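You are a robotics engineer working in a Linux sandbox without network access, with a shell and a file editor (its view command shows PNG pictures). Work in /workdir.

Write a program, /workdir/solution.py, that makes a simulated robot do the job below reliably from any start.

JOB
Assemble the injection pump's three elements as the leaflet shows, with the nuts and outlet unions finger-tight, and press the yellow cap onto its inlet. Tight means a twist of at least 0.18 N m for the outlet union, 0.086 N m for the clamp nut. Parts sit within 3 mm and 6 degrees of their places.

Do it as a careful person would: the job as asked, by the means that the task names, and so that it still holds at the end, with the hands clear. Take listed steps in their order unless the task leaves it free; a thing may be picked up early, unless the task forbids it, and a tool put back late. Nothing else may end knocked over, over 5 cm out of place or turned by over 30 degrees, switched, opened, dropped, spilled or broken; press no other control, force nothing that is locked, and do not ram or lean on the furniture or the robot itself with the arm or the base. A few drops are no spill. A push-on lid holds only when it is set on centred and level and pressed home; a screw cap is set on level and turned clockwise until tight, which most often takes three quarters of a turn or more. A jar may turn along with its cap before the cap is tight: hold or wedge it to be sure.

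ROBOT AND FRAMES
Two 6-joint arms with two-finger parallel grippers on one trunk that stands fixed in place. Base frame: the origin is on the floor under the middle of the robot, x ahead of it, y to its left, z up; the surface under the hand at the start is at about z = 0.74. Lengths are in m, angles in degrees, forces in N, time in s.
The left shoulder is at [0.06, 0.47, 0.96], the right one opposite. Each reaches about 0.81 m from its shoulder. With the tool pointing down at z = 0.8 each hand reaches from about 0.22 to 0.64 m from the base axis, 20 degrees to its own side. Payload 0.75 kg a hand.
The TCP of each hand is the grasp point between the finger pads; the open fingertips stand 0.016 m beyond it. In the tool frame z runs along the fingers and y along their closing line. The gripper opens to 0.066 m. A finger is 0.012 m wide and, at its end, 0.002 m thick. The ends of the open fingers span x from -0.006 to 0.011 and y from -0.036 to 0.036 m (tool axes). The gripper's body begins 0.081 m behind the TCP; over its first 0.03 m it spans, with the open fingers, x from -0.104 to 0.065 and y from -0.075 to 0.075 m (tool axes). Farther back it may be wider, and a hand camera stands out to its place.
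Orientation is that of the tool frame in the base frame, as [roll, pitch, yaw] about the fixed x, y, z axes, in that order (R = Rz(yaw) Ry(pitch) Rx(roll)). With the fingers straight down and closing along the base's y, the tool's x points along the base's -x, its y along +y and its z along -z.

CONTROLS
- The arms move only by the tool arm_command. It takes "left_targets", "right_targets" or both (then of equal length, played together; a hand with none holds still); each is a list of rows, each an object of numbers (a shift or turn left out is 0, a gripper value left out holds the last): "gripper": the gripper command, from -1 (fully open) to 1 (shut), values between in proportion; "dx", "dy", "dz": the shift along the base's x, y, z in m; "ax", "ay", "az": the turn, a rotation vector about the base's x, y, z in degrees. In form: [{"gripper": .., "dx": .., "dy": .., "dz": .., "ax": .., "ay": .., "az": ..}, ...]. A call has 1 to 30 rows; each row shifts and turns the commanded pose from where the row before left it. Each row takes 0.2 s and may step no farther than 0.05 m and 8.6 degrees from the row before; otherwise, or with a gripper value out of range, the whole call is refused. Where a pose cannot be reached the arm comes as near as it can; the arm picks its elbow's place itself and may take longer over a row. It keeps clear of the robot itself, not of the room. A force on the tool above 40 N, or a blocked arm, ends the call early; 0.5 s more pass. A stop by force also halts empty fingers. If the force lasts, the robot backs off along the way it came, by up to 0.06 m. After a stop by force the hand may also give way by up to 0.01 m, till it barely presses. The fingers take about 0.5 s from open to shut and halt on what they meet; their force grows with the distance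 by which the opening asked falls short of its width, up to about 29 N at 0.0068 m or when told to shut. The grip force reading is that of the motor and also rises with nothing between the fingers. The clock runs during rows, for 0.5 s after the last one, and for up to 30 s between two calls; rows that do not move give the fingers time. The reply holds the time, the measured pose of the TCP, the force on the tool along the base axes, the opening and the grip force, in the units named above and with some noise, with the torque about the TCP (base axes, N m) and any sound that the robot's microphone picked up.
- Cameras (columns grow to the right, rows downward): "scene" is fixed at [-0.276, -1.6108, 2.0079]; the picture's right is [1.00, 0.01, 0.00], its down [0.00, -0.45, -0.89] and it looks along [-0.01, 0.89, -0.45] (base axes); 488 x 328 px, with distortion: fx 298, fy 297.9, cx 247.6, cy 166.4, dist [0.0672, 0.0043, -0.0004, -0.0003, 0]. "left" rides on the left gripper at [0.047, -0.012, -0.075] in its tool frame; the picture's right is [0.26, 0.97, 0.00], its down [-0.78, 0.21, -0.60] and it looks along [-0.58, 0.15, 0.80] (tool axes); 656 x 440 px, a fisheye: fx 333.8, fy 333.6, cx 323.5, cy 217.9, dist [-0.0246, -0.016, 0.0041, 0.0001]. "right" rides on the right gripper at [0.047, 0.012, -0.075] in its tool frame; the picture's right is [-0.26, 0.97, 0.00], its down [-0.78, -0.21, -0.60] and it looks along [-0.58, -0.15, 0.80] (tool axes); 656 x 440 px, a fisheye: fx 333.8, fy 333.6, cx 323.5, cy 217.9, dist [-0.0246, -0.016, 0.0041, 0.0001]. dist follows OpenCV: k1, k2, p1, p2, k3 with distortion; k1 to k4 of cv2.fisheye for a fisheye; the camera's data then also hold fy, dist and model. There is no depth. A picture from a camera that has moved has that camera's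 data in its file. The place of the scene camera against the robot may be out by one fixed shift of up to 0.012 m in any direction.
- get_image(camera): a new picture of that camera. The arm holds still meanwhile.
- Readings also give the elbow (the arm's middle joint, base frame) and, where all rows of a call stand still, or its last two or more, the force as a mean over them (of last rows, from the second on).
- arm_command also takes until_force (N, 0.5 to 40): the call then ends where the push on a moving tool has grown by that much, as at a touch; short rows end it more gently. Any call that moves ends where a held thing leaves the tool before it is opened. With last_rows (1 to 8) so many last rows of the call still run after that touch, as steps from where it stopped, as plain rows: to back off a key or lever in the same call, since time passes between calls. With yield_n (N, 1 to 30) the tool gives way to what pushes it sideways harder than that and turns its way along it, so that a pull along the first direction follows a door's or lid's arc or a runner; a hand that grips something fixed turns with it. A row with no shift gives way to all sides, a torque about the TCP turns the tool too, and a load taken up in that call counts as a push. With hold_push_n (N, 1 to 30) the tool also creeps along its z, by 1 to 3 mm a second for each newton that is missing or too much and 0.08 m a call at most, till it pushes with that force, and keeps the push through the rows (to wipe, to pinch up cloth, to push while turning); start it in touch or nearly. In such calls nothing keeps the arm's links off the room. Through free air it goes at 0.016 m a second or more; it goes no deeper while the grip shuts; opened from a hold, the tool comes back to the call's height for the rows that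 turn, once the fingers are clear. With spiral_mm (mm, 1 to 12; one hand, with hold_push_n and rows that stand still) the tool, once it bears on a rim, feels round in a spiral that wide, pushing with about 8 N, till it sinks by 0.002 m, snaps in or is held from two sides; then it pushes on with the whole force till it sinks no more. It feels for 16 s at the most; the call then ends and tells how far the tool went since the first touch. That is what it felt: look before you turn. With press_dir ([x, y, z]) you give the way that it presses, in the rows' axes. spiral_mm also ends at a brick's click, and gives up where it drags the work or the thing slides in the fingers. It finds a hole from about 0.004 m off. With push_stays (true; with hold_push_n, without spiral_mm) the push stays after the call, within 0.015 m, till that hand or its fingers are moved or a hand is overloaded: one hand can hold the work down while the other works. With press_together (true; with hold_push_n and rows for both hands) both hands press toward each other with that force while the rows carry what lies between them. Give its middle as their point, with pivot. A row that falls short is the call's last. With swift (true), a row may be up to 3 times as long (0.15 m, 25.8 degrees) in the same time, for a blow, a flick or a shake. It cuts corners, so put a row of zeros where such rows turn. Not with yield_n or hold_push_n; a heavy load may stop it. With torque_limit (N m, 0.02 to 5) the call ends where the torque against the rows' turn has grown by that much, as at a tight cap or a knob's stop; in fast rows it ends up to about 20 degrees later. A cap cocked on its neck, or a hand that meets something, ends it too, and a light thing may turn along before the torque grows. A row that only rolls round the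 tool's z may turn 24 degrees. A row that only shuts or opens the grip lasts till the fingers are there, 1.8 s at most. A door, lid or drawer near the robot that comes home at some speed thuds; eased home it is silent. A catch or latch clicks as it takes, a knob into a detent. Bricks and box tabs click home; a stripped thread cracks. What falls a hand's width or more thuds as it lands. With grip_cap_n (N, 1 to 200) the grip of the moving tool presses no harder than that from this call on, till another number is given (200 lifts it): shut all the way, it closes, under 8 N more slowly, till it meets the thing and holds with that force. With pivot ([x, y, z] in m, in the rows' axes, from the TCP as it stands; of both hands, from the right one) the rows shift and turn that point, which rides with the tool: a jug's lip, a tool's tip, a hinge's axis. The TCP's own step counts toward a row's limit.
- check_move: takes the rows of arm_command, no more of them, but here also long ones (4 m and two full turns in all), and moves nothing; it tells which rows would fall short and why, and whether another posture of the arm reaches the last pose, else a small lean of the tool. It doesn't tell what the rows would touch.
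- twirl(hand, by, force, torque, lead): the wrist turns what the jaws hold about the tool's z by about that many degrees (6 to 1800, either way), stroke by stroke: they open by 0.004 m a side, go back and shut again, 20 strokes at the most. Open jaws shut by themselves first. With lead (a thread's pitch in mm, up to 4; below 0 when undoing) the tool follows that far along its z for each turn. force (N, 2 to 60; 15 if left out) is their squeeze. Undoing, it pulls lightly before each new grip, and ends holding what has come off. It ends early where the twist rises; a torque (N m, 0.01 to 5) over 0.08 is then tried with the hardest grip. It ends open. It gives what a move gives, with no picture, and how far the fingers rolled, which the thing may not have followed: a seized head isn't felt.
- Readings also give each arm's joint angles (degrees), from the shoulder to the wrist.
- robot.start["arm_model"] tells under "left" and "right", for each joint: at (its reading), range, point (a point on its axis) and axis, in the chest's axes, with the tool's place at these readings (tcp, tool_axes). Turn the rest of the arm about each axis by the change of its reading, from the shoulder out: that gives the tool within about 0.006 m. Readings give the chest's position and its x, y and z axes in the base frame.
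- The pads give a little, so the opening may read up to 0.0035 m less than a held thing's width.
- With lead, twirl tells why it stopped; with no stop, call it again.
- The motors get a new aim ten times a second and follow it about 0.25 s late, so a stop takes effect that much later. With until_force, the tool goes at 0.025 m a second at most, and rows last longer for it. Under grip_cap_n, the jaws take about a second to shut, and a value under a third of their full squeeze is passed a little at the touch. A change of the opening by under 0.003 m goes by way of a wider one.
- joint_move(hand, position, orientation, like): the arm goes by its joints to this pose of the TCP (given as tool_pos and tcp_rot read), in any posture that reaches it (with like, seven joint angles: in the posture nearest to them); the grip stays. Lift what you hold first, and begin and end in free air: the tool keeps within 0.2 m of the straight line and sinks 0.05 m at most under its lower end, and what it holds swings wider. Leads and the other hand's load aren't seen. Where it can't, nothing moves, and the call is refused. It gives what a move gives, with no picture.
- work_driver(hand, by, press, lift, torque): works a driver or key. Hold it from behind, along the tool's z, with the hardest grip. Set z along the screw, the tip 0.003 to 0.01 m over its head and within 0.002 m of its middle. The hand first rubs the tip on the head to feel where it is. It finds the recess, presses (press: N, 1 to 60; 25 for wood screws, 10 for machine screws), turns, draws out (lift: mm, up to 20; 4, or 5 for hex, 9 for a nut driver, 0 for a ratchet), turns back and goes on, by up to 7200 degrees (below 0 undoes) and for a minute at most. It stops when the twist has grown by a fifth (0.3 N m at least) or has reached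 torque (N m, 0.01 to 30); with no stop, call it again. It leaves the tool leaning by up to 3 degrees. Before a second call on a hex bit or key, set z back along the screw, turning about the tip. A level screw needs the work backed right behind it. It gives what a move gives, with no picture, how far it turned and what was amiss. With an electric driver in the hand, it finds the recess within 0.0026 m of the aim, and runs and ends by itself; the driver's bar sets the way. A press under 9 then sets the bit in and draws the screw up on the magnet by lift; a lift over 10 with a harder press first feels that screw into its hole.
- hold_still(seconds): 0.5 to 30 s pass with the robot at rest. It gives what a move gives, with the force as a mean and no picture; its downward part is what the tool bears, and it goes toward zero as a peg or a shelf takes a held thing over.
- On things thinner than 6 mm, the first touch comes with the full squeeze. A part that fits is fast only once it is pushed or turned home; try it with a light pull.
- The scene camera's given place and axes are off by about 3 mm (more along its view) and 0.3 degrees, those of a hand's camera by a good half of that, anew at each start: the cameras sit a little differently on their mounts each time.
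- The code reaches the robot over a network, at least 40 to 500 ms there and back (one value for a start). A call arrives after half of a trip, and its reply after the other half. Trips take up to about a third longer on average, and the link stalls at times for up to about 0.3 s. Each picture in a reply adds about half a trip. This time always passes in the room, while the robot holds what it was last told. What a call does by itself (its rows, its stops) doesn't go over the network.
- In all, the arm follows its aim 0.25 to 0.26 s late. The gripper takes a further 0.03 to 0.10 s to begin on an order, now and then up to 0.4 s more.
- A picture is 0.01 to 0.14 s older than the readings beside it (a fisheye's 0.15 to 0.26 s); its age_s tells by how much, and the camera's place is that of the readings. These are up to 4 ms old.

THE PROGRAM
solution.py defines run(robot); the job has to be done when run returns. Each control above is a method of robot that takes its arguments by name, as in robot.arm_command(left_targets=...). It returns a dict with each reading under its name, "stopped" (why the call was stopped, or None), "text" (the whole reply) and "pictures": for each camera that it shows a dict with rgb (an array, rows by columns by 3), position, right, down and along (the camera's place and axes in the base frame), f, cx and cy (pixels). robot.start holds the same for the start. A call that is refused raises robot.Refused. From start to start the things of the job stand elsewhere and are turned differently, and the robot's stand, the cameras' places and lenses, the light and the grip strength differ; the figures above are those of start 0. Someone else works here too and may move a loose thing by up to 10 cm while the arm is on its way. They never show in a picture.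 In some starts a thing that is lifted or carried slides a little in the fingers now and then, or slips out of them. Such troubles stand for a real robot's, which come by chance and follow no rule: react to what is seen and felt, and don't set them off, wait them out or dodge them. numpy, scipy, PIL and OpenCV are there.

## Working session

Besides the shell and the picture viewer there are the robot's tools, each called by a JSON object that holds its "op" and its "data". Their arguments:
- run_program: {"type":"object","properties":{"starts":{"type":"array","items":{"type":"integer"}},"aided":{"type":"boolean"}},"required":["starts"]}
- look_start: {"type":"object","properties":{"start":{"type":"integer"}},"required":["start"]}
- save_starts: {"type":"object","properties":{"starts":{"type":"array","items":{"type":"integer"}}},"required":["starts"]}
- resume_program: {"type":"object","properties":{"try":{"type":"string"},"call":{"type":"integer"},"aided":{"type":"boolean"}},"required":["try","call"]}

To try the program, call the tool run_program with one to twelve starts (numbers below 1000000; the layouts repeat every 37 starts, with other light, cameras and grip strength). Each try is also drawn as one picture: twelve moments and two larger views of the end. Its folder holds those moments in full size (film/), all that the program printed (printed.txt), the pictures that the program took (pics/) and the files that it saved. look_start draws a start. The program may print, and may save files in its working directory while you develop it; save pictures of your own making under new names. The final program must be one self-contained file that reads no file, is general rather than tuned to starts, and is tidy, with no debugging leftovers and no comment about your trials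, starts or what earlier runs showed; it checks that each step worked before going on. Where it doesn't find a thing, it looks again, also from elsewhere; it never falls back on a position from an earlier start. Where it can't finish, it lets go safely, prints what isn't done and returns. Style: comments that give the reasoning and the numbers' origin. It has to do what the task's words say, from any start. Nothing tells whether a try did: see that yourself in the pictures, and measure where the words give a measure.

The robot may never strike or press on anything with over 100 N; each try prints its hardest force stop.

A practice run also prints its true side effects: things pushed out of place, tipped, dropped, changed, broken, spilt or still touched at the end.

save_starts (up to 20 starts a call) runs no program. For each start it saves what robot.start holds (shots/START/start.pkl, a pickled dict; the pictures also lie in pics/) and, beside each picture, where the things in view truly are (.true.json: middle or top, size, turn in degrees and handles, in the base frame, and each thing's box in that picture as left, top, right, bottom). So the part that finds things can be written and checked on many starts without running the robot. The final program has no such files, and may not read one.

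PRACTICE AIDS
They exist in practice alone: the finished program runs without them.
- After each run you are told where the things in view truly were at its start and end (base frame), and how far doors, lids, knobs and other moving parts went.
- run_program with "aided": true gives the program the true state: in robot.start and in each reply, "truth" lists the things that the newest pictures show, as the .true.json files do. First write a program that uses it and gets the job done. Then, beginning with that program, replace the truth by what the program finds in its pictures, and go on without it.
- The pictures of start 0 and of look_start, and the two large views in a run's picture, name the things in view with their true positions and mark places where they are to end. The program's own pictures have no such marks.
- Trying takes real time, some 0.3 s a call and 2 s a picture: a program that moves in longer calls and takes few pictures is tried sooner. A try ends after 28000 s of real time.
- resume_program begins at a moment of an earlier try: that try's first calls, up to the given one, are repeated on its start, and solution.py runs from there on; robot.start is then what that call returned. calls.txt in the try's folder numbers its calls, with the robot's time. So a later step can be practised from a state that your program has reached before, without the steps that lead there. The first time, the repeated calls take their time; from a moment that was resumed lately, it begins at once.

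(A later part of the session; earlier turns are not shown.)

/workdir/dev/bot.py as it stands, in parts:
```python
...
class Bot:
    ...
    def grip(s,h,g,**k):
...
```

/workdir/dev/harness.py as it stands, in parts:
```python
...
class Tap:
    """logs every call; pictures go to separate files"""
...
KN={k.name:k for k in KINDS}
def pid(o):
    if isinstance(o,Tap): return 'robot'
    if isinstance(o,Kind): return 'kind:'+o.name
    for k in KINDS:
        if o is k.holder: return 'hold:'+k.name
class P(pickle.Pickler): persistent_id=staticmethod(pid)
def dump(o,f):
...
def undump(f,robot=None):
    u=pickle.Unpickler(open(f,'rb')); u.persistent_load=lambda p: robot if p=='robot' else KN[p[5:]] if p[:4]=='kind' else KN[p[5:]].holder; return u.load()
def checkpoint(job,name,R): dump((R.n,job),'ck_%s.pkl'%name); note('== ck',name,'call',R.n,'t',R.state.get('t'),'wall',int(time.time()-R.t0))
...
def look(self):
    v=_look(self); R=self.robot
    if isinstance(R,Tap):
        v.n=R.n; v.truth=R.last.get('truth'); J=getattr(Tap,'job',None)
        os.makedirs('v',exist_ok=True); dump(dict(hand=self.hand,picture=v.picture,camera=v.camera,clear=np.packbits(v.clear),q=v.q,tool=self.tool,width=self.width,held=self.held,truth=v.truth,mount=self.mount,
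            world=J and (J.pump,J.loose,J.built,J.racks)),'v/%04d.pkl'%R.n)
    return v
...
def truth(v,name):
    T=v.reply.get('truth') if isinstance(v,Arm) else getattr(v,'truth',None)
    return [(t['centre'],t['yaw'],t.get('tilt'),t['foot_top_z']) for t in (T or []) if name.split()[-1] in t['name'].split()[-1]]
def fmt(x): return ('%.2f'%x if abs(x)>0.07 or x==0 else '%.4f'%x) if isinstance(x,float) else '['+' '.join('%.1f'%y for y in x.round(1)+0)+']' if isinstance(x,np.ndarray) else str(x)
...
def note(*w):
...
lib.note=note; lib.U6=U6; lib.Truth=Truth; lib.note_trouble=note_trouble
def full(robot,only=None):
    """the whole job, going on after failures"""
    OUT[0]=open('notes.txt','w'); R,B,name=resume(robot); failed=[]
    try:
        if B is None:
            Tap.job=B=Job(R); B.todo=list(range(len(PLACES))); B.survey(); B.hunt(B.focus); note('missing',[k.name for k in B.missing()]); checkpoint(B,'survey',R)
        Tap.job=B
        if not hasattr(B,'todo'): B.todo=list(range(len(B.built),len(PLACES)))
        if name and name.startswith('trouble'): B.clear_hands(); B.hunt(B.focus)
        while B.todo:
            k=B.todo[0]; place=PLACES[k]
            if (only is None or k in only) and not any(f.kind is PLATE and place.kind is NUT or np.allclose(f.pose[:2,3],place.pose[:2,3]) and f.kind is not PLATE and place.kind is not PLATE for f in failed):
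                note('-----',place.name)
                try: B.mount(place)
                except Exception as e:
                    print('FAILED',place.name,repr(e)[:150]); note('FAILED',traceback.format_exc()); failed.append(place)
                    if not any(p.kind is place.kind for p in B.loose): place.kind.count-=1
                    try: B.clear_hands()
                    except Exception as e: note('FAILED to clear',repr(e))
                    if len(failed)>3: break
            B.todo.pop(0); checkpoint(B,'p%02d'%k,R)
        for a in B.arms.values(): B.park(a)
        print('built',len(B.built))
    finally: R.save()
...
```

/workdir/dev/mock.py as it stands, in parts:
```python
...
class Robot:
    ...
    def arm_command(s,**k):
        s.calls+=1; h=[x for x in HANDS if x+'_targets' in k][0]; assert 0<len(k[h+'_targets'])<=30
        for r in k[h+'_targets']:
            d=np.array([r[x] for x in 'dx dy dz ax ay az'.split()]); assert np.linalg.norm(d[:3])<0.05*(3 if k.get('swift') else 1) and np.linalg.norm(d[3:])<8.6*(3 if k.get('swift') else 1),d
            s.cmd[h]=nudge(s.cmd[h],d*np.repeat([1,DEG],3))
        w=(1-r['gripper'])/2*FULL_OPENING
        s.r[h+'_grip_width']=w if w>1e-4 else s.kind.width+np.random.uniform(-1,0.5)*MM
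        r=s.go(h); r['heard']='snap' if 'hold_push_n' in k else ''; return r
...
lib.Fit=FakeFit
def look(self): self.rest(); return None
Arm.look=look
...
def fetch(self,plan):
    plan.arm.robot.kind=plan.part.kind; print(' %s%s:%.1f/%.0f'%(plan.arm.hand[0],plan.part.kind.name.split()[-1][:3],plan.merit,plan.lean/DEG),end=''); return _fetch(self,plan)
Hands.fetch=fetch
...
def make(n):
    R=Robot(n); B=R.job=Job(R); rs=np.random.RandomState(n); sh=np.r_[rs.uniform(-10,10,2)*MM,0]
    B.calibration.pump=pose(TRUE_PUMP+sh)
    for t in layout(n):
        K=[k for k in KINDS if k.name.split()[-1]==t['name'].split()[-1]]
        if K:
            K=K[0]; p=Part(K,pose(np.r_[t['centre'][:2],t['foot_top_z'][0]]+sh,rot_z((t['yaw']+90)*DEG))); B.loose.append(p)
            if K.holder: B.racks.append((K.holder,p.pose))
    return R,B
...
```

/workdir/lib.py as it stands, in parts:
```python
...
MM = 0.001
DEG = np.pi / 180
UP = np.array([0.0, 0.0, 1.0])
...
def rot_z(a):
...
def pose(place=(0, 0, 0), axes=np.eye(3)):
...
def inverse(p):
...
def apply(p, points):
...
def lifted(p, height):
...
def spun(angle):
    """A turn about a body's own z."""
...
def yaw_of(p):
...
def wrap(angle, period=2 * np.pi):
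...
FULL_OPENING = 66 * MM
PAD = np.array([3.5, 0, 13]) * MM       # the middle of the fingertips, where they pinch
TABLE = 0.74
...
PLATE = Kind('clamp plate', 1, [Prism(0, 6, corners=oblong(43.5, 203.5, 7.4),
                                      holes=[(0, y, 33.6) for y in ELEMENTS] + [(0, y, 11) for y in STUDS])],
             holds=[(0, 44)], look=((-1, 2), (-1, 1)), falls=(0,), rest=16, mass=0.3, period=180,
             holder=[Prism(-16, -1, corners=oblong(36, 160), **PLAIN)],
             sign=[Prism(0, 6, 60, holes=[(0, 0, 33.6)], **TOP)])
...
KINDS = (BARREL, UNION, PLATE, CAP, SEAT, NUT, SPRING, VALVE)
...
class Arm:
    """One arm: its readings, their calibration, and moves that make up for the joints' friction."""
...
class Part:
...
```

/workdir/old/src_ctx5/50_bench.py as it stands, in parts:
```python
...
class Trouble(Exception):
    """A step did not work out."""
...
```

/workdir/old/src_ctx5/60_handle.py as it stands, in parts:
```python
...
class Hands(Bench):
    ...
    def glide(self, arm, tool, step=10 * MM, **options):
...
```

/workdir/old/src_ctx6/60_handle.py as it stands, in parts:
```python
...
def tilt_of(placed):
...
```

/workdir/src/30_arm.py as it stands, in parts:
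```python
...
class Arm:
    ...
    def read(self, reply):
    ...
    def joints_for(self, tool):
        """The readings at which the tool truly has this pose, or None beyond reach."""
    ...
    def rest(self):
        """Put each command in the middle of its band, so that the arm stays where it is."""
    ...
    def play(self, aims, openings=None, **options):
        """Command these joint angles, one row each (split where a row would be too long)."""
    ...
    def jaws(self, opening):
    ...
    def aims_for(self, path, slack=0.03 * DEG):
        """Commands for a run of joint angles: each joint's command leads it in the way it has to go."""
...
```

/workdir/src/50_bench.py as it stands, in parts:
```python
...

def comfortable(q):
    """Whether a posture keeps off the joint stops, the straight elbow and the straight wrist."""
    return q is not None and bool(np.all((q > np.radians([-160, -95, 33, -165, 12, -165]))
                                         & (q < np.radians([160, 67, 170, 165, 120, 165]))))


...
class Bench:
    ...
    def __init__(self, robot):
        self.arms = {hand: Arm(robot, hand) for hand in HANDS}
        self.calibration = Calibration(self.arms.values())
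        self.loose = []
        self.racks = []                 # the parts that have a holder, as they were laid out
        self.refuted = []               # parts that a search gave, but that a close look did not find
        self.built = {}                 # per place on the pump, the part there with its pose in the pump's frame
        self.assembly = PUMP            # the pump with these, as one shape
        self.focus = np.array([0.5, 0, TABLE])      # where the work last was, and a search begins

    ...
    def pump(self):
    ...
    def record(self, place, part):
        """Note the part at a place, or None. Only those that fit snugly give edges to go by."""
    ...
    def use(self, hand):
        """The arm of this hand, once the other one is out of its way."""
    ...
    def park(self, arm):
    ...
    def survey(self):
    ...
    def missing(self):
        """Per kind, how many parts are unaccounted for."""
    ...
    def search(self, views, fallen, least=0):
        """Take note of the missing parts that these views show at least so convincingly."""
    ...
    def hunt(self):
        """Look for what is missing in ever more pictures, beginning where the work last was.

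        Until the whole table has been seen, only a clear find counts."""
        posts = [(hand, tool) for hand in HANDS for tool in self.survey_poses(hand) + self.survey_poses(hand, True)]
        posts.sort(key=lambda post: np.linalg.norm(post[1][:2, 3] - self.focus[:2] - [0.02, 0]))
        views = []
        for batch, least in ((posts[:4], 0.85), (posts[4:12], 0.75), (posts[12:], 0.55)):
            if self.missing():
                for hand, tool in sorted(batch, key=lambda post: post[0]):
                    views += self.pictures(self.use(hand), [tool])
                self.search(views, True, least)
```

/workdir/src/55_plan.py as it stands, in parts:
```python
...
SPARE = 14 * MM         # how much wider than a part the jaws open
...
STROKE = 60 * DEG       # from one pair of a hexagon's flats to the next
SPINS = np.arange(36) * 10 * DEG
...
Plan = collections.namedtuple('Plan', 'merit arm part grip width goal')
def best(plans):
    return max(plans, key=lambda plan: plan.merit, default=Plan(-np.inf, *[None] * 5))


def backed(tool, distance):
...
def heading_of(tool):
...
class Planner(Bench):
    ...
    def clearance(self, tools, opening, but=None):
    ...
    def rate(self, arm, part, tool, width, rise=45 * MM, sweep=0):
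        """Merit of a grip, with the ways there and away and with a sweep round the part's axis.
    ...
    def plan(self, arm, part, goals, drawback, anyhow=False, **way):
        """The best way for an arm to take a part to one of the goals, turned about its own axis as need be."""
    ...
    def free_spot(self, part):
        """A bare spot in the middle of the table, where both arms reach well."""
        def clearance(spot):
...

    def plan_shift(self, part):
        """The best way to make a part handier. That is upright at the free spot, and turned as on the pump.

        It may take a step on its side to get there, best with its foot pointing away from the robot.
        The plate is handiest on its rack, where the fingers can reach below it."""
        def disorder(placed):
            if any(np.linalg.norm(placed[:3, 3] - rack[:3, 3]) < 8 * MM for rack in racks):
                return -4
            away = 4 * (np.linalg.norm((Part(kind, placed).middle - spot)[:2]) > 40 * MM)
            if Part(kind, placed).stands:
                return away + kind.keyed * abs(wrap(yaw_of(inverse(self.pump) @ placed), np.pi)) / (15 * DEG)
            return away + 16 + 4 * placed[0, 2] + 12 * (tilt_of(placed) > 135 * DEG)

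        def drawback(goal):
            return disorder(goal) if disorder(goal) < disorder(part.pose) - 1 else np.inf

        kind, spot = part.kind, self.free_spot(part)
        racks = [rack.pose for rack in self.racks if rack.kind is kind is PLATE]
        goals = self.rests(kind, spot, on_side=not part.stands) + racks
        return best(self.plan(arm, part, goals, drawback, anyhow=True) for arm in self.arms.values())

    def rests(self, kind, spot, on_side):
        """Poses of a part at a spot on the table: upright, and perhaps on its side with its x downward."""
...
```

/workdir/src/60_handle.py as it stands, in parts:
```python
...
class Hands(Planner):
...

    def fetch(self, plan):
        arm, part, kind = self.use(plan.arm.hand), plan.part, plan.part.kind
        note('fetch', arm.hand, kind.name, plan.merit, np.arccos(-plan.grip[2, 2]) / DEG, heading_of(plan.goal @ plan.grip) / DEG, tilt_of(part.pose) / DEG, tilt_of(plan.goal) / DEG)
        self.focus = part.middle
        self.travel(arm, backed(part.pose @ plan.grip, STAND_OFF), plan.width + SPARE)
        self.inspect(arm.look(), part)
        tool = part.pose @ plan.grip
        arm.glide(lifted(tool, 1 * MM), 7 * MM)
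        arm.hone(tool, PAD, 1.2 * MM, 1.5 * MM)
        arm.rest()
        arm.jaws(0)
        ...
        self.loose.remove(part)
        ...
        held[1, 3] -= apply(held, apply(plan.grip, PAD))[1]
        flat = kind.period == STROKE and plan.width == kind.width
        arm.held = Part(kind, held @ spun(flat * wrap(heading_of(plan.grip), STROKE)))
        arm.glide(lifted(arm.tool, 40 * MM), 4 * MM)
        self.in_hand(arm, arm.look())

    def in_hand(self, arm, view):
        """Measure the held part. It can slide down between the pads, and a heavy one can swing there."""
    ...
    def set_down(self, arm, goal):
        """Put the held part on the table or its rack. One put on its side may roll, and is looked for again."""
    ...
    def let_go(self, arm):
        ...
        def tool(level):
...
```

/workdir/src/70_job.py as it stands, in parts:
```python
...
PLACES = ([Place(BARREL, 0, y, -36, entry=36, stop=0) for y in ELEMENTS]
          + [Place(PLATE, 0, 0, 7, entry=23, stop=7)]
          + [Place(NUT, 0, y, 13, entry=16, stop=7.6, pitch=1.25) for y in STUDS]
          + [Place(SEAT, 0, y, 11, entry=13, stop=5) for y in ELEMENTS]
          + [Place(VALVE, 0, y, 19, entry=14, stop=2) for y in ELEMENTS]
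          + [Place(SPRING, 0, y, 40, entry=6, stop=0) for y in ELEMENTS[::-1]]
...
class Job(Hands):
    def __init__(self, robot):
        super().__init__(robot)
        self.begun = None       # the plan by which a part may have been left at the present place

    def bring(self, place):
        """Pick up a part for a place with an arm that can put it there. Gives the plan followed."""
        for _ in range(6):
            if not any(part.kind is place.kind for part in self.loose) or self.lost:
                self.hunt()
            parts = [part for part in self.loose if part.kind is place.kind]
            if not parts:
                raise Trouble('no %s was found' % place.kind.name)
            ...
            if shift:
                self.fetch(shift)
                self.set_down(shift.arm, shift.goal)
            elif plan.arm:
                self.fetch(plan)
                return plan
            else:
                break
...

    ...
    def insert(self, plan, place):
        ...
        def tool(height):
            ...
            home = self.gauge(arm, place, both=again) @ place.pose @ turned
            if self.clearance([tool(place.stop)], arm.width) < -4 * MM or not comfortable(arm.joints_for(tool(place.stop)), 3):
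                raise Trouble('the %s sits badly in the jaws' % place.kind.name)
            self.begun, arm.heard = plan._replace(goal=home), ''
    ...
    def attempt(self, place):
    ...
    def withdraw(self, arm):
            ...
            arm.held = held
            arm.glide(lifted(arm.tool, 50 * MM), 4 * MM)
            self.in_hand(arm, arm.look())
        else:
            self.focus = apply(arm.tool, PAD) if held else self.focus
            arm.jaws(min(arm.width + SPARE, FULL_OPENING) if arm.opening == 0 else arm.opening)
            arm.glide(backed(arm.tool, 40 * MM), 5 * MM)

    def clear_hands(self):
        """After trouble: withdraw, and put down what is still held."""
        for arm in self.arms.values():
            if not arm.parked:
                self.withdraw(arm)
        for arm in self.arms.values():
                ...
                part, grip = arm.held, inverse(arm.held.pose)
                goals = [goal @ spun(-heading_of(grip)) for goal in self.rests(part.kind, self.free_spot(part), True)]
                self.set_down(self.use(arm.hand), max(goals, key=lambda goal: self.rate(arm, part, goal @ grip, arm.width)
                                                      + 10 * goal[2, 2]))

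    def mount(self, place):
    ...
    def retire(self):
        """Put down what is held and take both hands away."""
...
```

```bash
cd /workdir; python3 - <<'EOF'
def sub(p,a,b,n=1):
    s=open(p).read(); assert s.count(a)>=1,(p,a); open(p,'w').write(s.replace(a,b))
p='src/50_bench.py'
sub(p,'''def comfortable(q):
    """Whether a posture keeps off the joint stops, the straight elbow and the straight wrist."""
    return q is not None and bool(np.all((q > np.radians([-160, -95, 33, -165, 12, -165]))
                                         & (q < np.radians([160, 67, 170, 165, 120, 165]))))''','''def comfortable(q, slack=0):
    """Whether a posture keeps off the joint stops, the straight elbow and the straight wrist."""
    return q is not None and bool(np.all((q + slack > np.radians([-160, -95, 33, -165, 12, -165]))
                                         & (q - slack < np.radians([160, 67, 170, 165, 120, 165]))))''')
sub(p,'''                self.search(views, True, least)
''','''                self.search(views, True, least)
        self.unfound = self.missing()
''')
sub(p,'''        self.refuted = []  ''','''        self.unfound = {}               # what the last hunt left missing
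        self.refuted = []  ''')
p='src/55_plan.py'
sub(p,'''    return max(plans, key=lambda plan: plan.merit, default=Plan(-np.inf, *[None] * 5))''','''    """The plan of the highest merit, or one with no arm if none will do."""
    return max([Plan(-np.inf, *[None] * 5), *plans], key=lambda plan: plan.merit)''')
s=open(p).read()
s=s[:s.index('    def plan_shift(self')]+'''    def rests(self, part, on_side, spin=0):
        """Poses in which a part can be put down: upright, and perhaps on its side with this spin's heading down.

        The plate has its rack instead, where the fingers can reach below it."""
        kind, spot, stances = part.kind, self.free_spot(part), [np.eye(4)]
        if on_side and kind is not PLATE:
            stances.append(kind.stances[1] @ spun(-90 * DEG - spin))
        return ([pose(spot, self.pump[:3, :3] @ rot_z(yaw)) @ pose(Part(kind, stance).middle * (UP - 1)) @ stance
                 for stance in stances for yaw in SPINS]
                + [rack.pose @ spun(half) for rack in self.racks if rack.kind is kind is PLATE for half in (0, np.pi)])

    def plan_shift(self, part):
        """The best way to make a part handier. That is upright at the free spot, and turned as on the pump.

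        It may take a step on its side to get there, best with its foot pointing away from the robot."""
        def disorder(placed):
            if kind is PLATE and placed[2, 3] > TABLE + 10 * MM:        # on its rack
                return -4
            away = 4 * (np.linalg.norm((Part(kind, placed).middle - spot)[:2]) > 40 * MM)
            if Part(kind, placed).stands:
                return away + kind.keyed * abs(wrap(yaw_of(inverse(self.pump) @ placed), np.pi)) / (15 * DEG)
            return away + 16 + 4 * placed[0, 2] + 12 * (tilt_of(placed) > 135 * DEG)

        def drawback(goal):
            return disorder(goal) if disorder(goal) < present - 1 else np.inf

        kind, spot = part.kind, self.free_spot(part)
        present = np.inf if part.pose[2, 3] > self.pump[2, 3] - 50 * MM else disorder(part.pose)
        goals = self.rests(part, on_side=not part.stands)
        return best(self.plan(arm, part, goals, drawback, anyhow=True) for arm in self.arms.values())
'''
open(p,'w').write(s)
p='src/60_handle.py'
sub(p,'''        flat = kind.period == STROKE and plan.width == kind.width
        arm.held = Part(kind, held @ spun(flat * wrap(heading_of(plan.grip), STROKE)))
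        arm.glide(lifted(arm.tool, 40 * MM), 4 * MM)
        self.in_hand(arm, arm.look())
''','''        turned = spun(wrap(heading_of(plan.grip), STROKE) * (kind.period == STROKE and plan.width == kind.width))
        arm.held = Part(kind, held @ turned)
        arm.glide(lifted(arm.tool, 40 * MM), 4 * MM)
        self.in_hand(arm, arm.look())
        return plan._replace(goal=plan.goal @ turned)
''')
sub(p,'''    def fetch(self, plan):
''','''    def fetch(self, plan):
        """Pick a part up. Gives the plan for the rest of its way."""
''')
p='src/70_job.py'
sub(p,"if not any(part.kind is place.kind for part in self.loose) or self.lost:","if self.missing() != self.unfound or not any(part.kind is place.kind for part in self.loose):")
sub(p,'''                self.fetch(shift)
                self.set_down(shift.arm, shift.goal)
            elif plan.arm:
                self.fetch(plan)
                return plan
''','''                self.set_down(shift.arm, self.fetch(shift).goal)
            elif plan.arm:
                return self.fetch(plan)
''')
sub(p,'''            if self.clearance([tool(place.stop)], arm.width) < -4 * MM or not comfortable(arm.joints_for(tool(place.stop)), 3):
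''','''            lowest = tool(place.stop)
            if self.clearance([lowest], arm.width) < -4 * MM or not comfortable(arm.joints_for(lowest), 5 * DEG):
''')
sub(p,'''            arm.glide(lifted(arm.tool, 50 * MM), 4 * MM)
            self.in_hand(arm, arm.look())
        else:
            self.focus = apply(arm.tool, PAD) if held else self.focus
            arm.jaws(min(arm.width + SPARE, FULL_OPENING) if arm.opening == 0 else arm.opening)
            arm.glide(backed(arm.tool, 40 * MM), 5 * MM)
''','''        else:
            self.focus = apply(arm.tool, PAD) if held else self.focus
            arm.jaws(arm.opening or min(arm.width + SPARE, FULL_OPENING))
        away = lifted(arm.tool, 50 * MM) if arm.held else backed(arm.tool, 40 * MM)
        if comfortable(arm.joints_for(away), 8 * DEG) and away[2, 3] < self.pump[2, 3] + 0.17:
            arm.glide(away, 4 * MM)
        if arm.held:
            self.in_hand(arm, arm.look())
''')
sub(p,'''                goals = [goal @ spun(-heading_of(grip)) for goal in self.rests(part.kind, self.free_spot(part), True)]
                self.set_down(self.use(arm.hand), max(goals, key=lambda goal: self.rate(arm, part, goal @ grip, arm.width)
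                                                      + 10 * goal[2, 2]))
''','''                goal = max(self.rests(part, True, heading_of(grip)),       # upright if the grip allows
                           key=lambda goal: self.rate(arm, part, goal @ grip, arm.width) + 10 * goal[2, 2])
                self.set_down(self.use(arm.hand), goal)
''')
sub(p,'''        self.begun = None
        for again in range(8):
            try:
                if again:
                    self.clear_hands()
                return self.attempt(place)
            except Trouble as trouble:
                print('%s: %s' % (place.name, trouble))
''','''        """Try a place up to ten times, but not beyond the same trouble three times in a row."""
        self.begun, troubles = None, []
        while len(troubles) < 10 and troubles[-3:] != troubles[-1:] * 3 or not troubles:
            try:
                if troubles:
                    self.clear_hands()
                return self.attempt(place)
            except Trouble as trouble:
                troubles.append(str(trouble))
                print('%s: %s' % (place.name, trouble))
''')
sub(p,"away[2, 3] < self.pump[2, 3] + 0.17","away[2, 3] < TABLE + 0.3")

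p='dev/harness.py'
sub(p,'''    for k in KINDS:
        if o is k.holder: return 'hold:'+k.name
''','''    if isinstance(o,Place): return 'plac:%d'%PLACES.index(o)
''')
sub(p,"KN[p[5:]] if p[:4]=='kind' else KN[p[5:]].holder","KN[p[5:]] if p[:4]=='kind' else PLACES[int(p[5:])] if p[:4]=='plac' else KN[p[5:]].holder")
sub(p,"(J.pump,J.loose,J.built,J.racks)","(J.pump,J.loose,list(J.built.values()),J.racks)")
sub(p,'''    T=v.reply.get('truth') if isinstance(v,Arm) else getattr(v,'truth',None)
''','''    T=v.reply.get('truth') if isinstance(v,Arm) else [t for w in v for t in w.truth or []] if isinstance(v,list) else getattr(v,'truth',None)
''')
sub(p,"def full(robot,only=None):","def full(robot,only=None,drops={},noscrew=(),limit=9e9):")
sub(p,"B.survey(); B.hunt(B.focus);","B.survey();")
sub(p,"B.clear_hands(); B.hunt(B.focus)","B.clear_hands()")
sub(p,'''                note('-----',place.name)
''','''                note('-----',place.name); Tap.drop=drops.get(k); Tap.noscrew=k in noscrew
''')
sub(p,"if len(failed)>3: break","if len(failed)>3: break\n                if time.time()-R.t0>limit: break")
sub(p,"        for a in B.arms.values(): B.park(a)\n","        B.retire()\n")
open(p,'a').write('''
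# practice drops, and leaving threads out
Tap.drop=None; Tap.noscrew=False; Tap.armed=False
_insert=Job.insert; _follow=Arm.follow; _fasten=Job.fasten; _settle=Job.settle
def insert(self,plan,place):
    Tap.armed=Tap.drop is not None
    return _insert(self,plan,place)
def follow(self,path):
    if Tap.armed and self.held and len(path)>6:
        cut=max(1,int(len(path)*Tap.drop)); Tap.drop=None; Tap.armed=False; held=self.held; aims=self.aims_for(path[:cut+2]); self.held=None
        try: self.play(aims,[0]*(cut-1)+[min(self.width+12*MM,FULL_OPENING)]*(len(aims)-cut+1))
        finally: self.held=held; note('DROP',held.kind.name,apply(self.tool,PAD)/MM)
        raise Trouble('practice drop')
    return _follow(self,path)
def fasten(self,plan,place):
    if Tap.noscrew: self.let_go(plan.arm); return True
    return _fasten(self,plan,place)
def settle(self,plan,place,fast):
    if Tap.noscrew: return self.record(place,Part(place.kind,lifted(place.pose,place.stop)))
    return _settle(self,plan,place,fast)
Job.insert=insert; Arm.follow=follow; Job.fasten=fasten; Job.settle=settle
''')
p='dev/mock.py'
sub(p,"s.r[h+'_grip_width']=w if w>1e-4 else s.kind.width+np.random.uniform(-1,0.5)*MM","s.r[h+'_grip_width']=w if w>1e-4 else s.width+np.random.uniform(-1,0.5)*MM")
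sub(p,"plan.arm.robot.kind=plan.part.kind; print(' %s%s:%.1f/%.0f'%(plan.arm.hand[0],plan.part.kind.name.split()[-1][:3],plan.merit,plan.lean/DEG),end='')","plan.arm.robot.width=plan.width; print(' %s%s:%.1f/%.0f'%(plan.arm.hand[0],plan.part.kind.name.split()[-1][:3],plan.merit,np.degrees(np.arctan2(-plan.grip[2,0],-plan.grip[2,2]))),end='')")
sub(p,"B.racks.append((K.holder,p.pose))","B.racks.append(Part(K,p.pose))")
sub(p,"def look(self): self.rest(); return None","""class FakeView:
    picture=None; camera=np.eye(4)
    def __init__(s,*a): pass
    def cover(s,*a): pass
lib.View=FakeView
def look(self): self.rest(); return FakeView()""")
EOF
python3 build.py; cd dev; (python3 mock.py 0 1 2 3 4 > /tmp/a.txt 2>&1 & python3 mock.py 5 6 7 8 9 > /tmp/b.txt 2>&1; wait); cat /tmp/a.txt /tmp/b.txt
```

```text
Still running in the background as job /tmp/bash_jobs.1000/3db7d1117b73 (pid 8449).
```

```bash
cat /tmp/a.txt /tmp/b.txt 2>/dev/null | tail -50; ls -la /tmp/mock*.txt; ps aux | grep -v grep | grep -E "python" | head; cat /tmp/bash_jobs.1000/3db7d1117b73/rc
```

```text
-rw-r--r-- 1 agent agent 16946 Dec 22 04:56 /tmp/mock0.txt
-rw-r--r-- 1 agent agent 16869 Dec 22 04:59 /tmp/mock1.txt
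-rw-r--r-- 1 agent agent 10824 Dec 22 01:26 /tmp/mock10.txt
-rw-r--r-- 1 agent agent 13284 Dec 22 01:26 /tmp/mock11.txt
-rw-r--r-- 1 agent agent 12197 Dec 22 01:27 /tmp/mock12.txt
-rw-r--r-- 1 agent agent 12432 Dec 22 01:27 /tmp/mock13.txt
-rw-r--r-- 1 agent agent 13685 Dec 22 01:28 /tmp/mock14.txt
-rw-r--r-- 1 agent agent 13421 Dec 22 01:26 /tmp/mock15.txt
-rw-r--r-- 1 agent agent 13623 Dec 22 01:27 /tmp/mock16.txt
-rw-r--r-- 1 agent agent 12330 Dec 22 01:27 /tmp/mock17.txt
-rw-r--r-- 1 agent agent 15054 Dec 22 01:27 /tmp/mock18.txt
-rw-r--r-- 1 agent agent 13369 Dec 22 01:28 /tmp/mock19.txt
-rw-r--r-- 1 agent agent 16428 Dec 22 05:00 /tmp/mock2.txt
-rw-r--r-- 1 agent agent 16904 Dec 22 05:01 /tmp/mock3.txt
-rw-r--r-- 1 agent agent 11932 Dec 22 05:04 /tmp/mock4.txt
-rw-r--r-- 1 agent agent 16760 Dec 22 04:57 /tmp/mock5.txt
-rw-r--r-- 1 agent agent 17962 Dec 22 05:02 /tmp/mock6.txt
-rw-r--r-- 1 agent agent 11365 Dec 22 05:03 /tmp/mock7.txt
-rw-r--r-- 1 agent agent 16795 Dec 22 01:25 /tmp/mock8.txt
-rw-r--r-- 1 agent agent 16643 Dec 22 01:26 /tmp/mock9.txt
```

```bash
cd /workdir; wc -l src/*.py dev/harness.py dev/mock.py; ls; ls runs 2>/dev/null | tail; cat build.py
```

```text
   172 src/10_kin.py
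   151 src/20_shape.py
    82 src/22_view.py
   109 src/24_fit.py
   122 src/26_models.py
   202 src/30_arm.py
    84 src/40_calib.py
   185 src/42_search.py
   205 src/50_bench.py
   137 src/55_plan.py
   223 src/60_handle.py
   192 src/70_job.py
   146 dev/harness.py
    64 dev/mock.py
  2074 total
__pycache__
build.py
dev
lib.py
mont.py
old
pics
runs
shots
solution.py
src
start0
tab.py
038_start11
038_start12
038_start2
038_start3
038_start4
038_start5
038_start6
038_start7
038_start8
038_start9
import glob
open('/workdir/lib.py','w').write(''.join(open(f).read() for f in sorted(glob.glob('/workdir/src/*.py'))))
```

```bash
cd /workdir; cat src/10_kin.py src/20_shape.py src/22_view.py
```

```text
import collections
import functools
import itertools

import cv2
import numpy as np
from scipy.spatial.transform import Rotation

MM = 0.001
DEG = np.pi / 180
UP = np.array([0.0, 0.0, 1.0])
HANDS = ('left', 'right')


class Trouble(Exception):
    """A step did not work out."""


def note(*words):
    pass


# ---------------------------------------------------------------- poses and kinematics

def rot_x(a):
    c, s = np.cos(a), np.sin(a)
    return np.array([[1, 0, 0], [0, c, -s], [0, s, c]])


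def rot_y(a):
    c, s = np.cos(a), np.sin(a)
    return np.array([[c, 0, s], [0, 1, 0], [-s, 0, c]])


def rot_z(a):
    c, s = np.cos(a), np.sin(a)
    return np.array([[c, -s, 0], [s, c, 0], [0, 0, 1]])


def turn(vector):
    return cv2.Rodrigues(np.array(vector, float))[0]


def turn_of(matrix):
    return Rotation.from_matrix(matrix).as_rotvec()


def pose(place=(0, 0, 0), axes=np.eye(3)):
    out = np.eye(4)
    out[:3, :3], out[:3, 3] = axes, place
    return out


def inverse(p):
    return pose(-p[:3, :3].T @ p[:3, 3], p[:3, :3].T)


def apply(p, points):
    return np.asarray(points) @ p[:3, :3].T + p[:3, 3]


def nudge(p, twist):
    """The pose shifted by twist[:3] and turned about its own origin by twist[3:] (outer axes)."""
    return pose(p[:3, 3] + twist[:3], turn(twist[3:]) @ p[:3, :3])


def gap(p, ref):
    """The twist that nudges ref into p."""
    return np.r_[p[:3, 3] - ref[:3, 3], turn_of(p[:3, :3] @ ref[:3, :3].T)]


def lifted(p, height):
    return pose(p[:3, 3] + height * UP, p[:3, :3])


def spun(angle):
    """A turn about a body's own z."""
    return pose(axes=rot_z(angle))


def tilt_of(p):
    return np.arccos(np.clip(p[2, 2], -1, 1))


def yaw_of(p):
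    return np.arctan2(p[1, 0] - p[0, 1], p[0, 0] + p[1, 1])


def wrap(angle, period=2 * np.pi):
    return (angle + period / 2) % period - period / 2


def eased(count):
    """Shares of a way, up to 1, that begin and end slowly."""
    share = np.arange(1, count + 1) / count
    return share ** 2 * (3 - 2 * share)


def leaning(heading, lean):
    """Tool axes that lean from straight down toward a heading, with the camera underneath."""
    return rot_z(heading) @ rot_y(np.pi - lean)


# Link sizes as robot.start["arm_model"] gives them. The arms mirror each other.
MIRROR = {'left': -1.0, 'right': 1.0}
SHOULDER = {'left': np.array([0.06, 0.47, 0.96]), 'right': np.array([0.06, -0.47, 0.96])}
UPPER_ARM = np.array([0.06, 0.0, 0.3])
FOREARM = 0.3
WRIST_TO_TCP = 0.1997


def chain(hand, q):
    """Tool pose, elbow and wrist centre for six joint angles."""
    m = MIRROR[hand]
    upper = rot_z(m * q[0]) @ rot_y(q[1])
    fore = upper @ rot_y(q[2])
    elbow = SHOULDER[hand] + upper @ UPPER_ARM
    wrist = elbow + FOREARM * fore[:, 2]
    axes = fore @ rot_z(m * q[3]) @ rot_y(q[4]) @ rot_z(m * q[5])
    return pose(wrist + WRIST_TO_TCP * axes[:, 2], axes), elbow, wrist


def forward(hand, q):
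    return chain(hand, q)[0]


def jacobian(hand, q):
    here = forward(hand, q)
    return np.array([gap(forward(hand, q + d), here) for d in np.eye(6) * 1e-5]).T / 1e-5


def backward(hand, tool):
    """Joint angles for a tool pose (elbow up, wrist bent down), or None beyond reach."""
    m = MIRROR[hand]
    w = tool[:3, 3] - WRIST_TO_TCP * tool[:3, 2] - SHOULDER[hand]
    upper, crank = np.linalg.norm(UPPER_ARM), np.arctan2(UPPER_ARM[0], UPPER_ARM[2])
    cosine = (w @ w - upper ** 2 - FOREARM ** 2) / (2 * upper * FOREARM)
    if abs(cosine) > 1:
        return None
    bend, waist = np.arccos(cosine), np.arctan2(w[1], w[0])
    shoulder = (np.arctan2(np.hypot(w[0], w[1]), w[2]) - crank
                - np.arctan2(FOREARM * np.sin(bend), upper + FOREARM * np.cos(bend)))
    r = (rot_z(waist) @ rot_y(shoulder + bend + crank)).T @ tool[:3, :3]
    return np.array([m * waist, shoulder, bend + crank, m * np.arctan2(r[1, 2], r[0, 2]),
                     np.arccos(np.clip(r[2, 2], -1, 1)), m * np.arctan2(r[2, 1], -r[2, 0])])


def bearing(hand, point):
    """Heading from a shoulder to a point."""
    d = np.asarray(point) - SHOULDER[hand]
    return np.arctan2(d[1], d[0])


def refine_joints(hand, coarse, tool):
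    """Joint angles that explain a tool pose read to 0.1 mm, from angles read to 0.1 degree."""
    weight = np.repeat([1 / (0.1 * MM), 1 / (0.06 * DEG)], 3)
    system = np.vstack([jacobian(hand, coarse) * weight[:, None], np.eye(6) / (0.06 * DEG)])
    miss = gap(tool, forward(hand, coarse))
    return coarse + np.linalg.lstsq(system, np.r_[miss * weight, np.zeros(6)], rcond=None)[0]


def read_joints(reply, hand):
    axes = Rotation.from_euler('xyz', reply[hand + '_tcp_rot'], degrees=True).as_matrix()
    coarse = np.radians(np.delete(reply[hand + '_joint angles'], 2))    # the third entry is a dummy
    return refine_joints(hand, coarse, pose(reply[hand + '_tool_pos'], axes))


def read_camera(picture):
    axes = np.array([picture['right'], picture['down'], picture['along']]).T
    return pose(picture['position'], Rotation.from_matrix(axes).as_matrix())



# ---------------------------------------------------------------- shapes and their visible edges

def along_line(a, b, spacing):
    count = int(np.linalg.norm(b - a) / spacing + 0.7)
    return (a + np.outer(np.arange(count) + 0.5, b - a) / max(count, 1),
            np.tile((b - a) / np.linalg.norm(b - a), (count, 1)))


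def along_ring(centre, radius, z, spacing):
    a = np.linspace(0, 2 * np.pi, max(8, int(2 * np.pi * radius / spacing)), endpoint=False)
    c, s = np.cos(a), np.sin(a)
    return np.c_[centre[0] + radius * c, centre[1] + radius * s, z + 0 * a], np.c_[-s, c, 0 * a]


class Prism:
    """An upright round or convex prism, perhaps with round holes. Built in mm, kept in m."""

    def __init__(self, low, high, diameter=None, corners=None, at=(0, 0), holes=(), rims=(True, True), sides=True):
        self.low, self.high, self.at = low * MM, high * MM, np.array(at, float) * MM
        self.radius = None if diameter is None else diameter * MM / 2
        self.corners = None if corners is None else np.array(corners, float) * MM + self.at
        self.holes = [(np.array([x, y]) * MM + self.at, d * MM / 2) for x, y, d in holes]
        self.rims, self.sides = rims, sides     # which of its edges show clearly in pictures
        self.extent = self.radius or np.linalg.norm(self.corners - self.at, axis=1).max()
        if corners is not None:
            self.runs = np.roll(self.corners, -1, 0) - self.corners
            self.normals = self.runs[:, ::-1] * [1, -1] / np.linalg.norm(self.runs, axis=1)[:, None]
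            self.levels = (self.normals * self.corners).sum(1)

    def moved(self, placed, plain=False):
        """A copy for another frame, in which this one's stands upright. A plain copy is only in the way."""
        def flat(points):
            return np.asarray(points) @ placed[:2, :2].T / MM

        return Prism((self.low + placed[2, 3]) / MM, (self.high + placed[2, 3]) / MM,
                     self.radius and 2 * self.radius / MM, None if self.radius else flat(self.corners - self.at),
                     flat(self.at) + placed[:2, 3] / MM,
                     [(*flat(centre - self.at), 2 * radius / MM) for centre, radius in self.holes],
                     (False, False) if plain else self.rims, self.sides and not plain)

    def rim(self, z, spacing):
        if self.radius:
            return [along_ring(self.at, self.radius, z, spacing)]
        return [along_line(np.r_[c, z], np.r_[c + run, z], spacing) for c, run in zip(self.corners, self.runs)]

    def edges(self, eye, spacing):
        """Points and tangents along its rims, creases and outline as seen from eye."""
        out = []
        for z in itertools.compress((self.low, self.high), self.rims):
            out += self.rim(z, spacing) + [along_ring(centre, radius, z, spacing) for centre, radius in self.holes]
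        uprights = []
        if self.sides and self.radius:
            d = eye[:2] - self.at
            if np.linalg.norm(d) > self.radius:
                swing = np.arccos(self.radius / np.linalg.norm(d))
                uprights = [self.at + self.radius * np.array([np.cos(a), np.sin(a)])
                            for a in np.arctan2(d[1], d[0]) + np.array([swing, -swing])]
        elif self.sides:
            facing = self.normals @ eye[:2] > self.levels
            sharp = (self.normals * np.roll(self.normals, 1, 0)).sum(1) < np.cos(40 * DEG)
            uprights = self.corners[(facing != np.roll(facing, 1)) | (facing & sharp)]
        return out + [along_line(np.r_[foot, self.low], np.r_[foot, self.high], spacing) for foot in uprights]

    def hides(self, points, eye, skin=0.15 * MM):
        """Whether it lies between each point and the eye; the skin keeps its own edges in sight."""
        ray = eye - points + 1e-12

        def within(centre, radius):
            d = points[:, :2] - centre
            a, b = (ray[:, :2] ** 2).sum(1), (d * ray[:, :2]).sum(1)
            root = np.sqrt(np.maximum(b * b - a * ((d * d).sum(1) - radius ** 2), 0))
            return (-b - root) / a, (-b + root) / a

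        ends = (np.array([[self.low + skin], [self.high - skin]]) - points[:, 2]) / ray[:, 2]
        enter, leave = np.maximum(ends.min(0), 0), np.minimum(ends.max(0), 1)
        if self.radius:
            first, last = within(self.at, self.radius - skin)
        else:
            rate = ray[:, :2] @ self.normals.T + 1e-15
            cross = (self.levels - skin - points[:, :2] @ self.normals.T) / rate
            first, last = np.where(rate < 0, cross, -9).max(1), np.where(rate > 0, cross, 9).min(1)
        enter, leave = np.maximum(enter, first), np.minimum(leave, last)
        hidden = enter < leave
        for centre, radius in self.holes:
            first, last = within(centre, radius + skin)
            hidden &= (enter < first) | (leave > last)
        return hidden

    def distance(self, points):
        """About how far each point lies outside it (holes left aside)."""
        if self.radius:
            aside = np.linalg.norm(points[..., :2] - self.at, axis=-1) - self.radius
        else:
            aside = (points[..., :2] @ self.normals.T - self.levels).max(-1)
        beyond = np.maximum(self.low - points[..., 2], points[..., 2] - self.high)
        return np.hypot(np.maximum(aside, 0), np.maximum(beyond, 0)) + np.minimum(np.maximum(aside, beyond), 0)


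class Mark:
    """A line drawn on a shape, through corners given in mm. It hides nothing."""

    def __init__(self, corners):
        self.corners = np.array(corners, float) * MM

    def edges(self, eye, spacing):
        return [along_line(a, b, spacing) for a, b in zip(self.corners, self.corners[1:])]

    def hides(self, points, eye):
        return np.zeros(len(points), bool)

    def distance(self, points):
        return np.full(points.shape[:-1], np.inf)


def oblong(length, width, radius=0):
    """Corners, anticlockwise, of a rectangle with rounded corners."""
    steps = np.linspace(0, np.pi / 2, 5 if radius else 1)
    return [(sx * (length / 2 - radius) + radius * np.cos(a + k * np.pi / 2),
             sy * (width / 2 - radius) + radius * np.sin(a + k * np.pi / 2))
            for k, (sx, sy) in enumerate([(1, 1), (-1, 1), (-1, -1), (1, -1)]) for a in steps]


def hexagon(across_flats):
    return [across_flats / np.sqrt(3) * np.array([np.cos(a), np.sin(a)]) for a in np.arange(6) * np.pi / 3]


def hidden_by(prisms, placed, points, eye):
    back = inverse(placed)
    points, eye = apply(back, points), apply(back, eye)
    hidden = np.zeros(len(points), bool)
    for prism in prisms:
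        hidden |= prism.hides(points, eye)
    return hidden


def visible_edges(prisms, eye, spacing):
    """Edge points and tangents, in the shape's own frame, that the shape itself leaves in sight."""
    pieces = [piece for prism in prisms for piece in prism.edges(eye, spacing)]
    points, tangents = (np.vstack(column) for column in zip(*pieces))
    seen = ~hidden_by(prisms, np.eye(4), points, eye)
    return points[seen], tangents[seen]


def lozenge(middle, end, reach):
    """Outline round a middle circle and two smaller ones at x = +-reach (diameters)."""
    flank = np.arccos((middle - end) / 2 / reach)
    half = [(reach + end / 2 * np.cos(a), end / 2 * np.sin(a)) for a in np.linspace(-flank, flank, 9)]
    half += [(middle / 2 * np.cos(a), middle / 2 * np.sin(a)) for a in np.linspace(flank, np.pi - flank, 5)]
    return np.vstack([half, -np.array(half)])


# ---------------------------------------------------------------- pictures

class View:
    """A fisheye picture with the camera's pose and the pixels that show the scene."""

    def __init__(self, picture, camera):
        self.picture, self.camera = picture, camera
        self.rgb = picture['rgb']
        self.focal = np.array([picture['f'], picture['fy']])
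        self.centre = np.array([picture['cx'], picture['cy']])
        self.bend = np.r_[picture['dist'][::-1], 1.0]
        self.smooth = cv2.GaussianBlur(np.float32(self.rgb), (0, 0), 0.6)
        self.uncover()

    def uncover(self):
        rows, columns = np.indices(self.rgb.shape[:2])
        # The lens circle darkens the corners from about 335 px off the middle.
        self.clear = (np.hypot(columns - self.centre[0], rows - self.centre[1]) < 335).astype(np.uint8)
        self.clear[:3] = self.clear[-3:] = self.clear[:, :3] = self.clear[:, -3:] = 0

    def pixels(self, local):
        """Pixels of points given in the camera's frame."""
        off = np.hypot(local[..., 0], local[..., 1]) + 1e-12
        angle = np.minimum(np.arctan2(off, local[..., 2]), 1.6)
        return local[..., :2] * (angle * np.polyval(self.bend, angle ** 2) / off)[..., None] * self.focal + self.centre

    def project(self, points):
        return self.pixels(apply(inverse(self.camera), points))

    def rays(self, pixels):
        flat = (np.asarray(pixels) - self.centre) / self.focal
        off = np.linalg.norm(flat, axis=-1) + 1e-12
        angle = off
        for _ in range(6):
            angle = off / np.polyval(self.bend, angle ** 2)
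        local = np.concatenate([flat * (np.sin(angle) / off)[..., None], np.cos(angle)[..., None]], -1)
        return local @ self.camera[:3, :3].T

    def on_level(self, pixels, height):
        rays, eye = self.rays(pixels), self.camera[:3, 3]
        return eye + rays * ((height - eye[2]) / np.minimum(rays[..., 2], -1e-3))[..., None]

    @staticmethod
    def sample(image, pixels, how=cv2.INTER_LINEAR):
        flat = np.asarray(pixels, np.float32).reshape(-1, 2)
        padded = np.zeros((-(-max(len(flat), 1) // 512) * 512, 2), np.float32)
        padded[:len(flat)] = flat
        values = cv2.remap(image, padded.reshape(-1, 512, 2), None, how)
        return values.reshape(len(padded), -1)[:len(flat)].reshape(np.shape(pixels)[:-1] + image.shape[2:])

    def shows(self, pixels):
        return self.sample(self.clear, pixels, cv2.INTER_NEAREST) > 0

    def table_colour(self):
        """The commonest colour where the picture looks down on the table's level."""
        pixels = np.mgrid[0:self.rgb.shape[1]:12, 0:self.rgb.shape[0]:12].reshape(2, -1).T
        pixels = pixels[self.shows(pixels) & (self.rays(pixels)[:, 2] < -0.45)]
        colours = self.sample(self.smooth, pixels)
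        coolness = np.log((colours[:, 2] + 8) / (colours[:, 0] + 8))
        return np.median(colours[coolness >= np.median(coolness)], 0)

    def normals(self, points, tangents):
        pixels = self.project(points)
        along = self.project(points + 0.1 * MM * tangents) - pixels
        along /= np.linalg.norm(along, axis=-1, keepdims=True) + 1e-12
        return pixels, along[..., ::-1] * [1, -1]

    def steps(self, pixels, normals, reach, keep=3):
        """The strongest colour steps across each edge point: offset (px), contrast and brighter side."""
        across = np.arange(-reach - 1.5, reach + 1.6, 0.5)
        spots = (pixels[:, None, None] + across[:, None, None] * normals[:, None, None]
                 + np.array([-1.0, 0.0, 1.0])[:, None] * (normals[:, ::-1] * [1, -1])[:, None, None])
        profile = self.sample(self.smooth, spots, cv2.INTER_CUBIC).mean(2)
        change = profile[:, 2:] - profile[:, :-2]
        size = np.linalg.norm(change, axis=-1) / np.sqrt(3)
        left, middle, right = size[:, :-2], size[:, 1:-1], size[:, 2:]
        peak = np.where((middle >= left) & (middle > right) & self.shows(spots[:, 2:-2, 1]), middle, 0)
        fine = across[2:-2] + 0.25 * (left - right) / np.minimum(left - 2 * middle + right, -1e-6)
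        best = np.argsort(-peak, axis=1)[:, :keep]
        return [np.take_along_axis(a, best, 1) for a in (fine, peak, np.sign(change.sum(-1))[:, 1:-1])]
```

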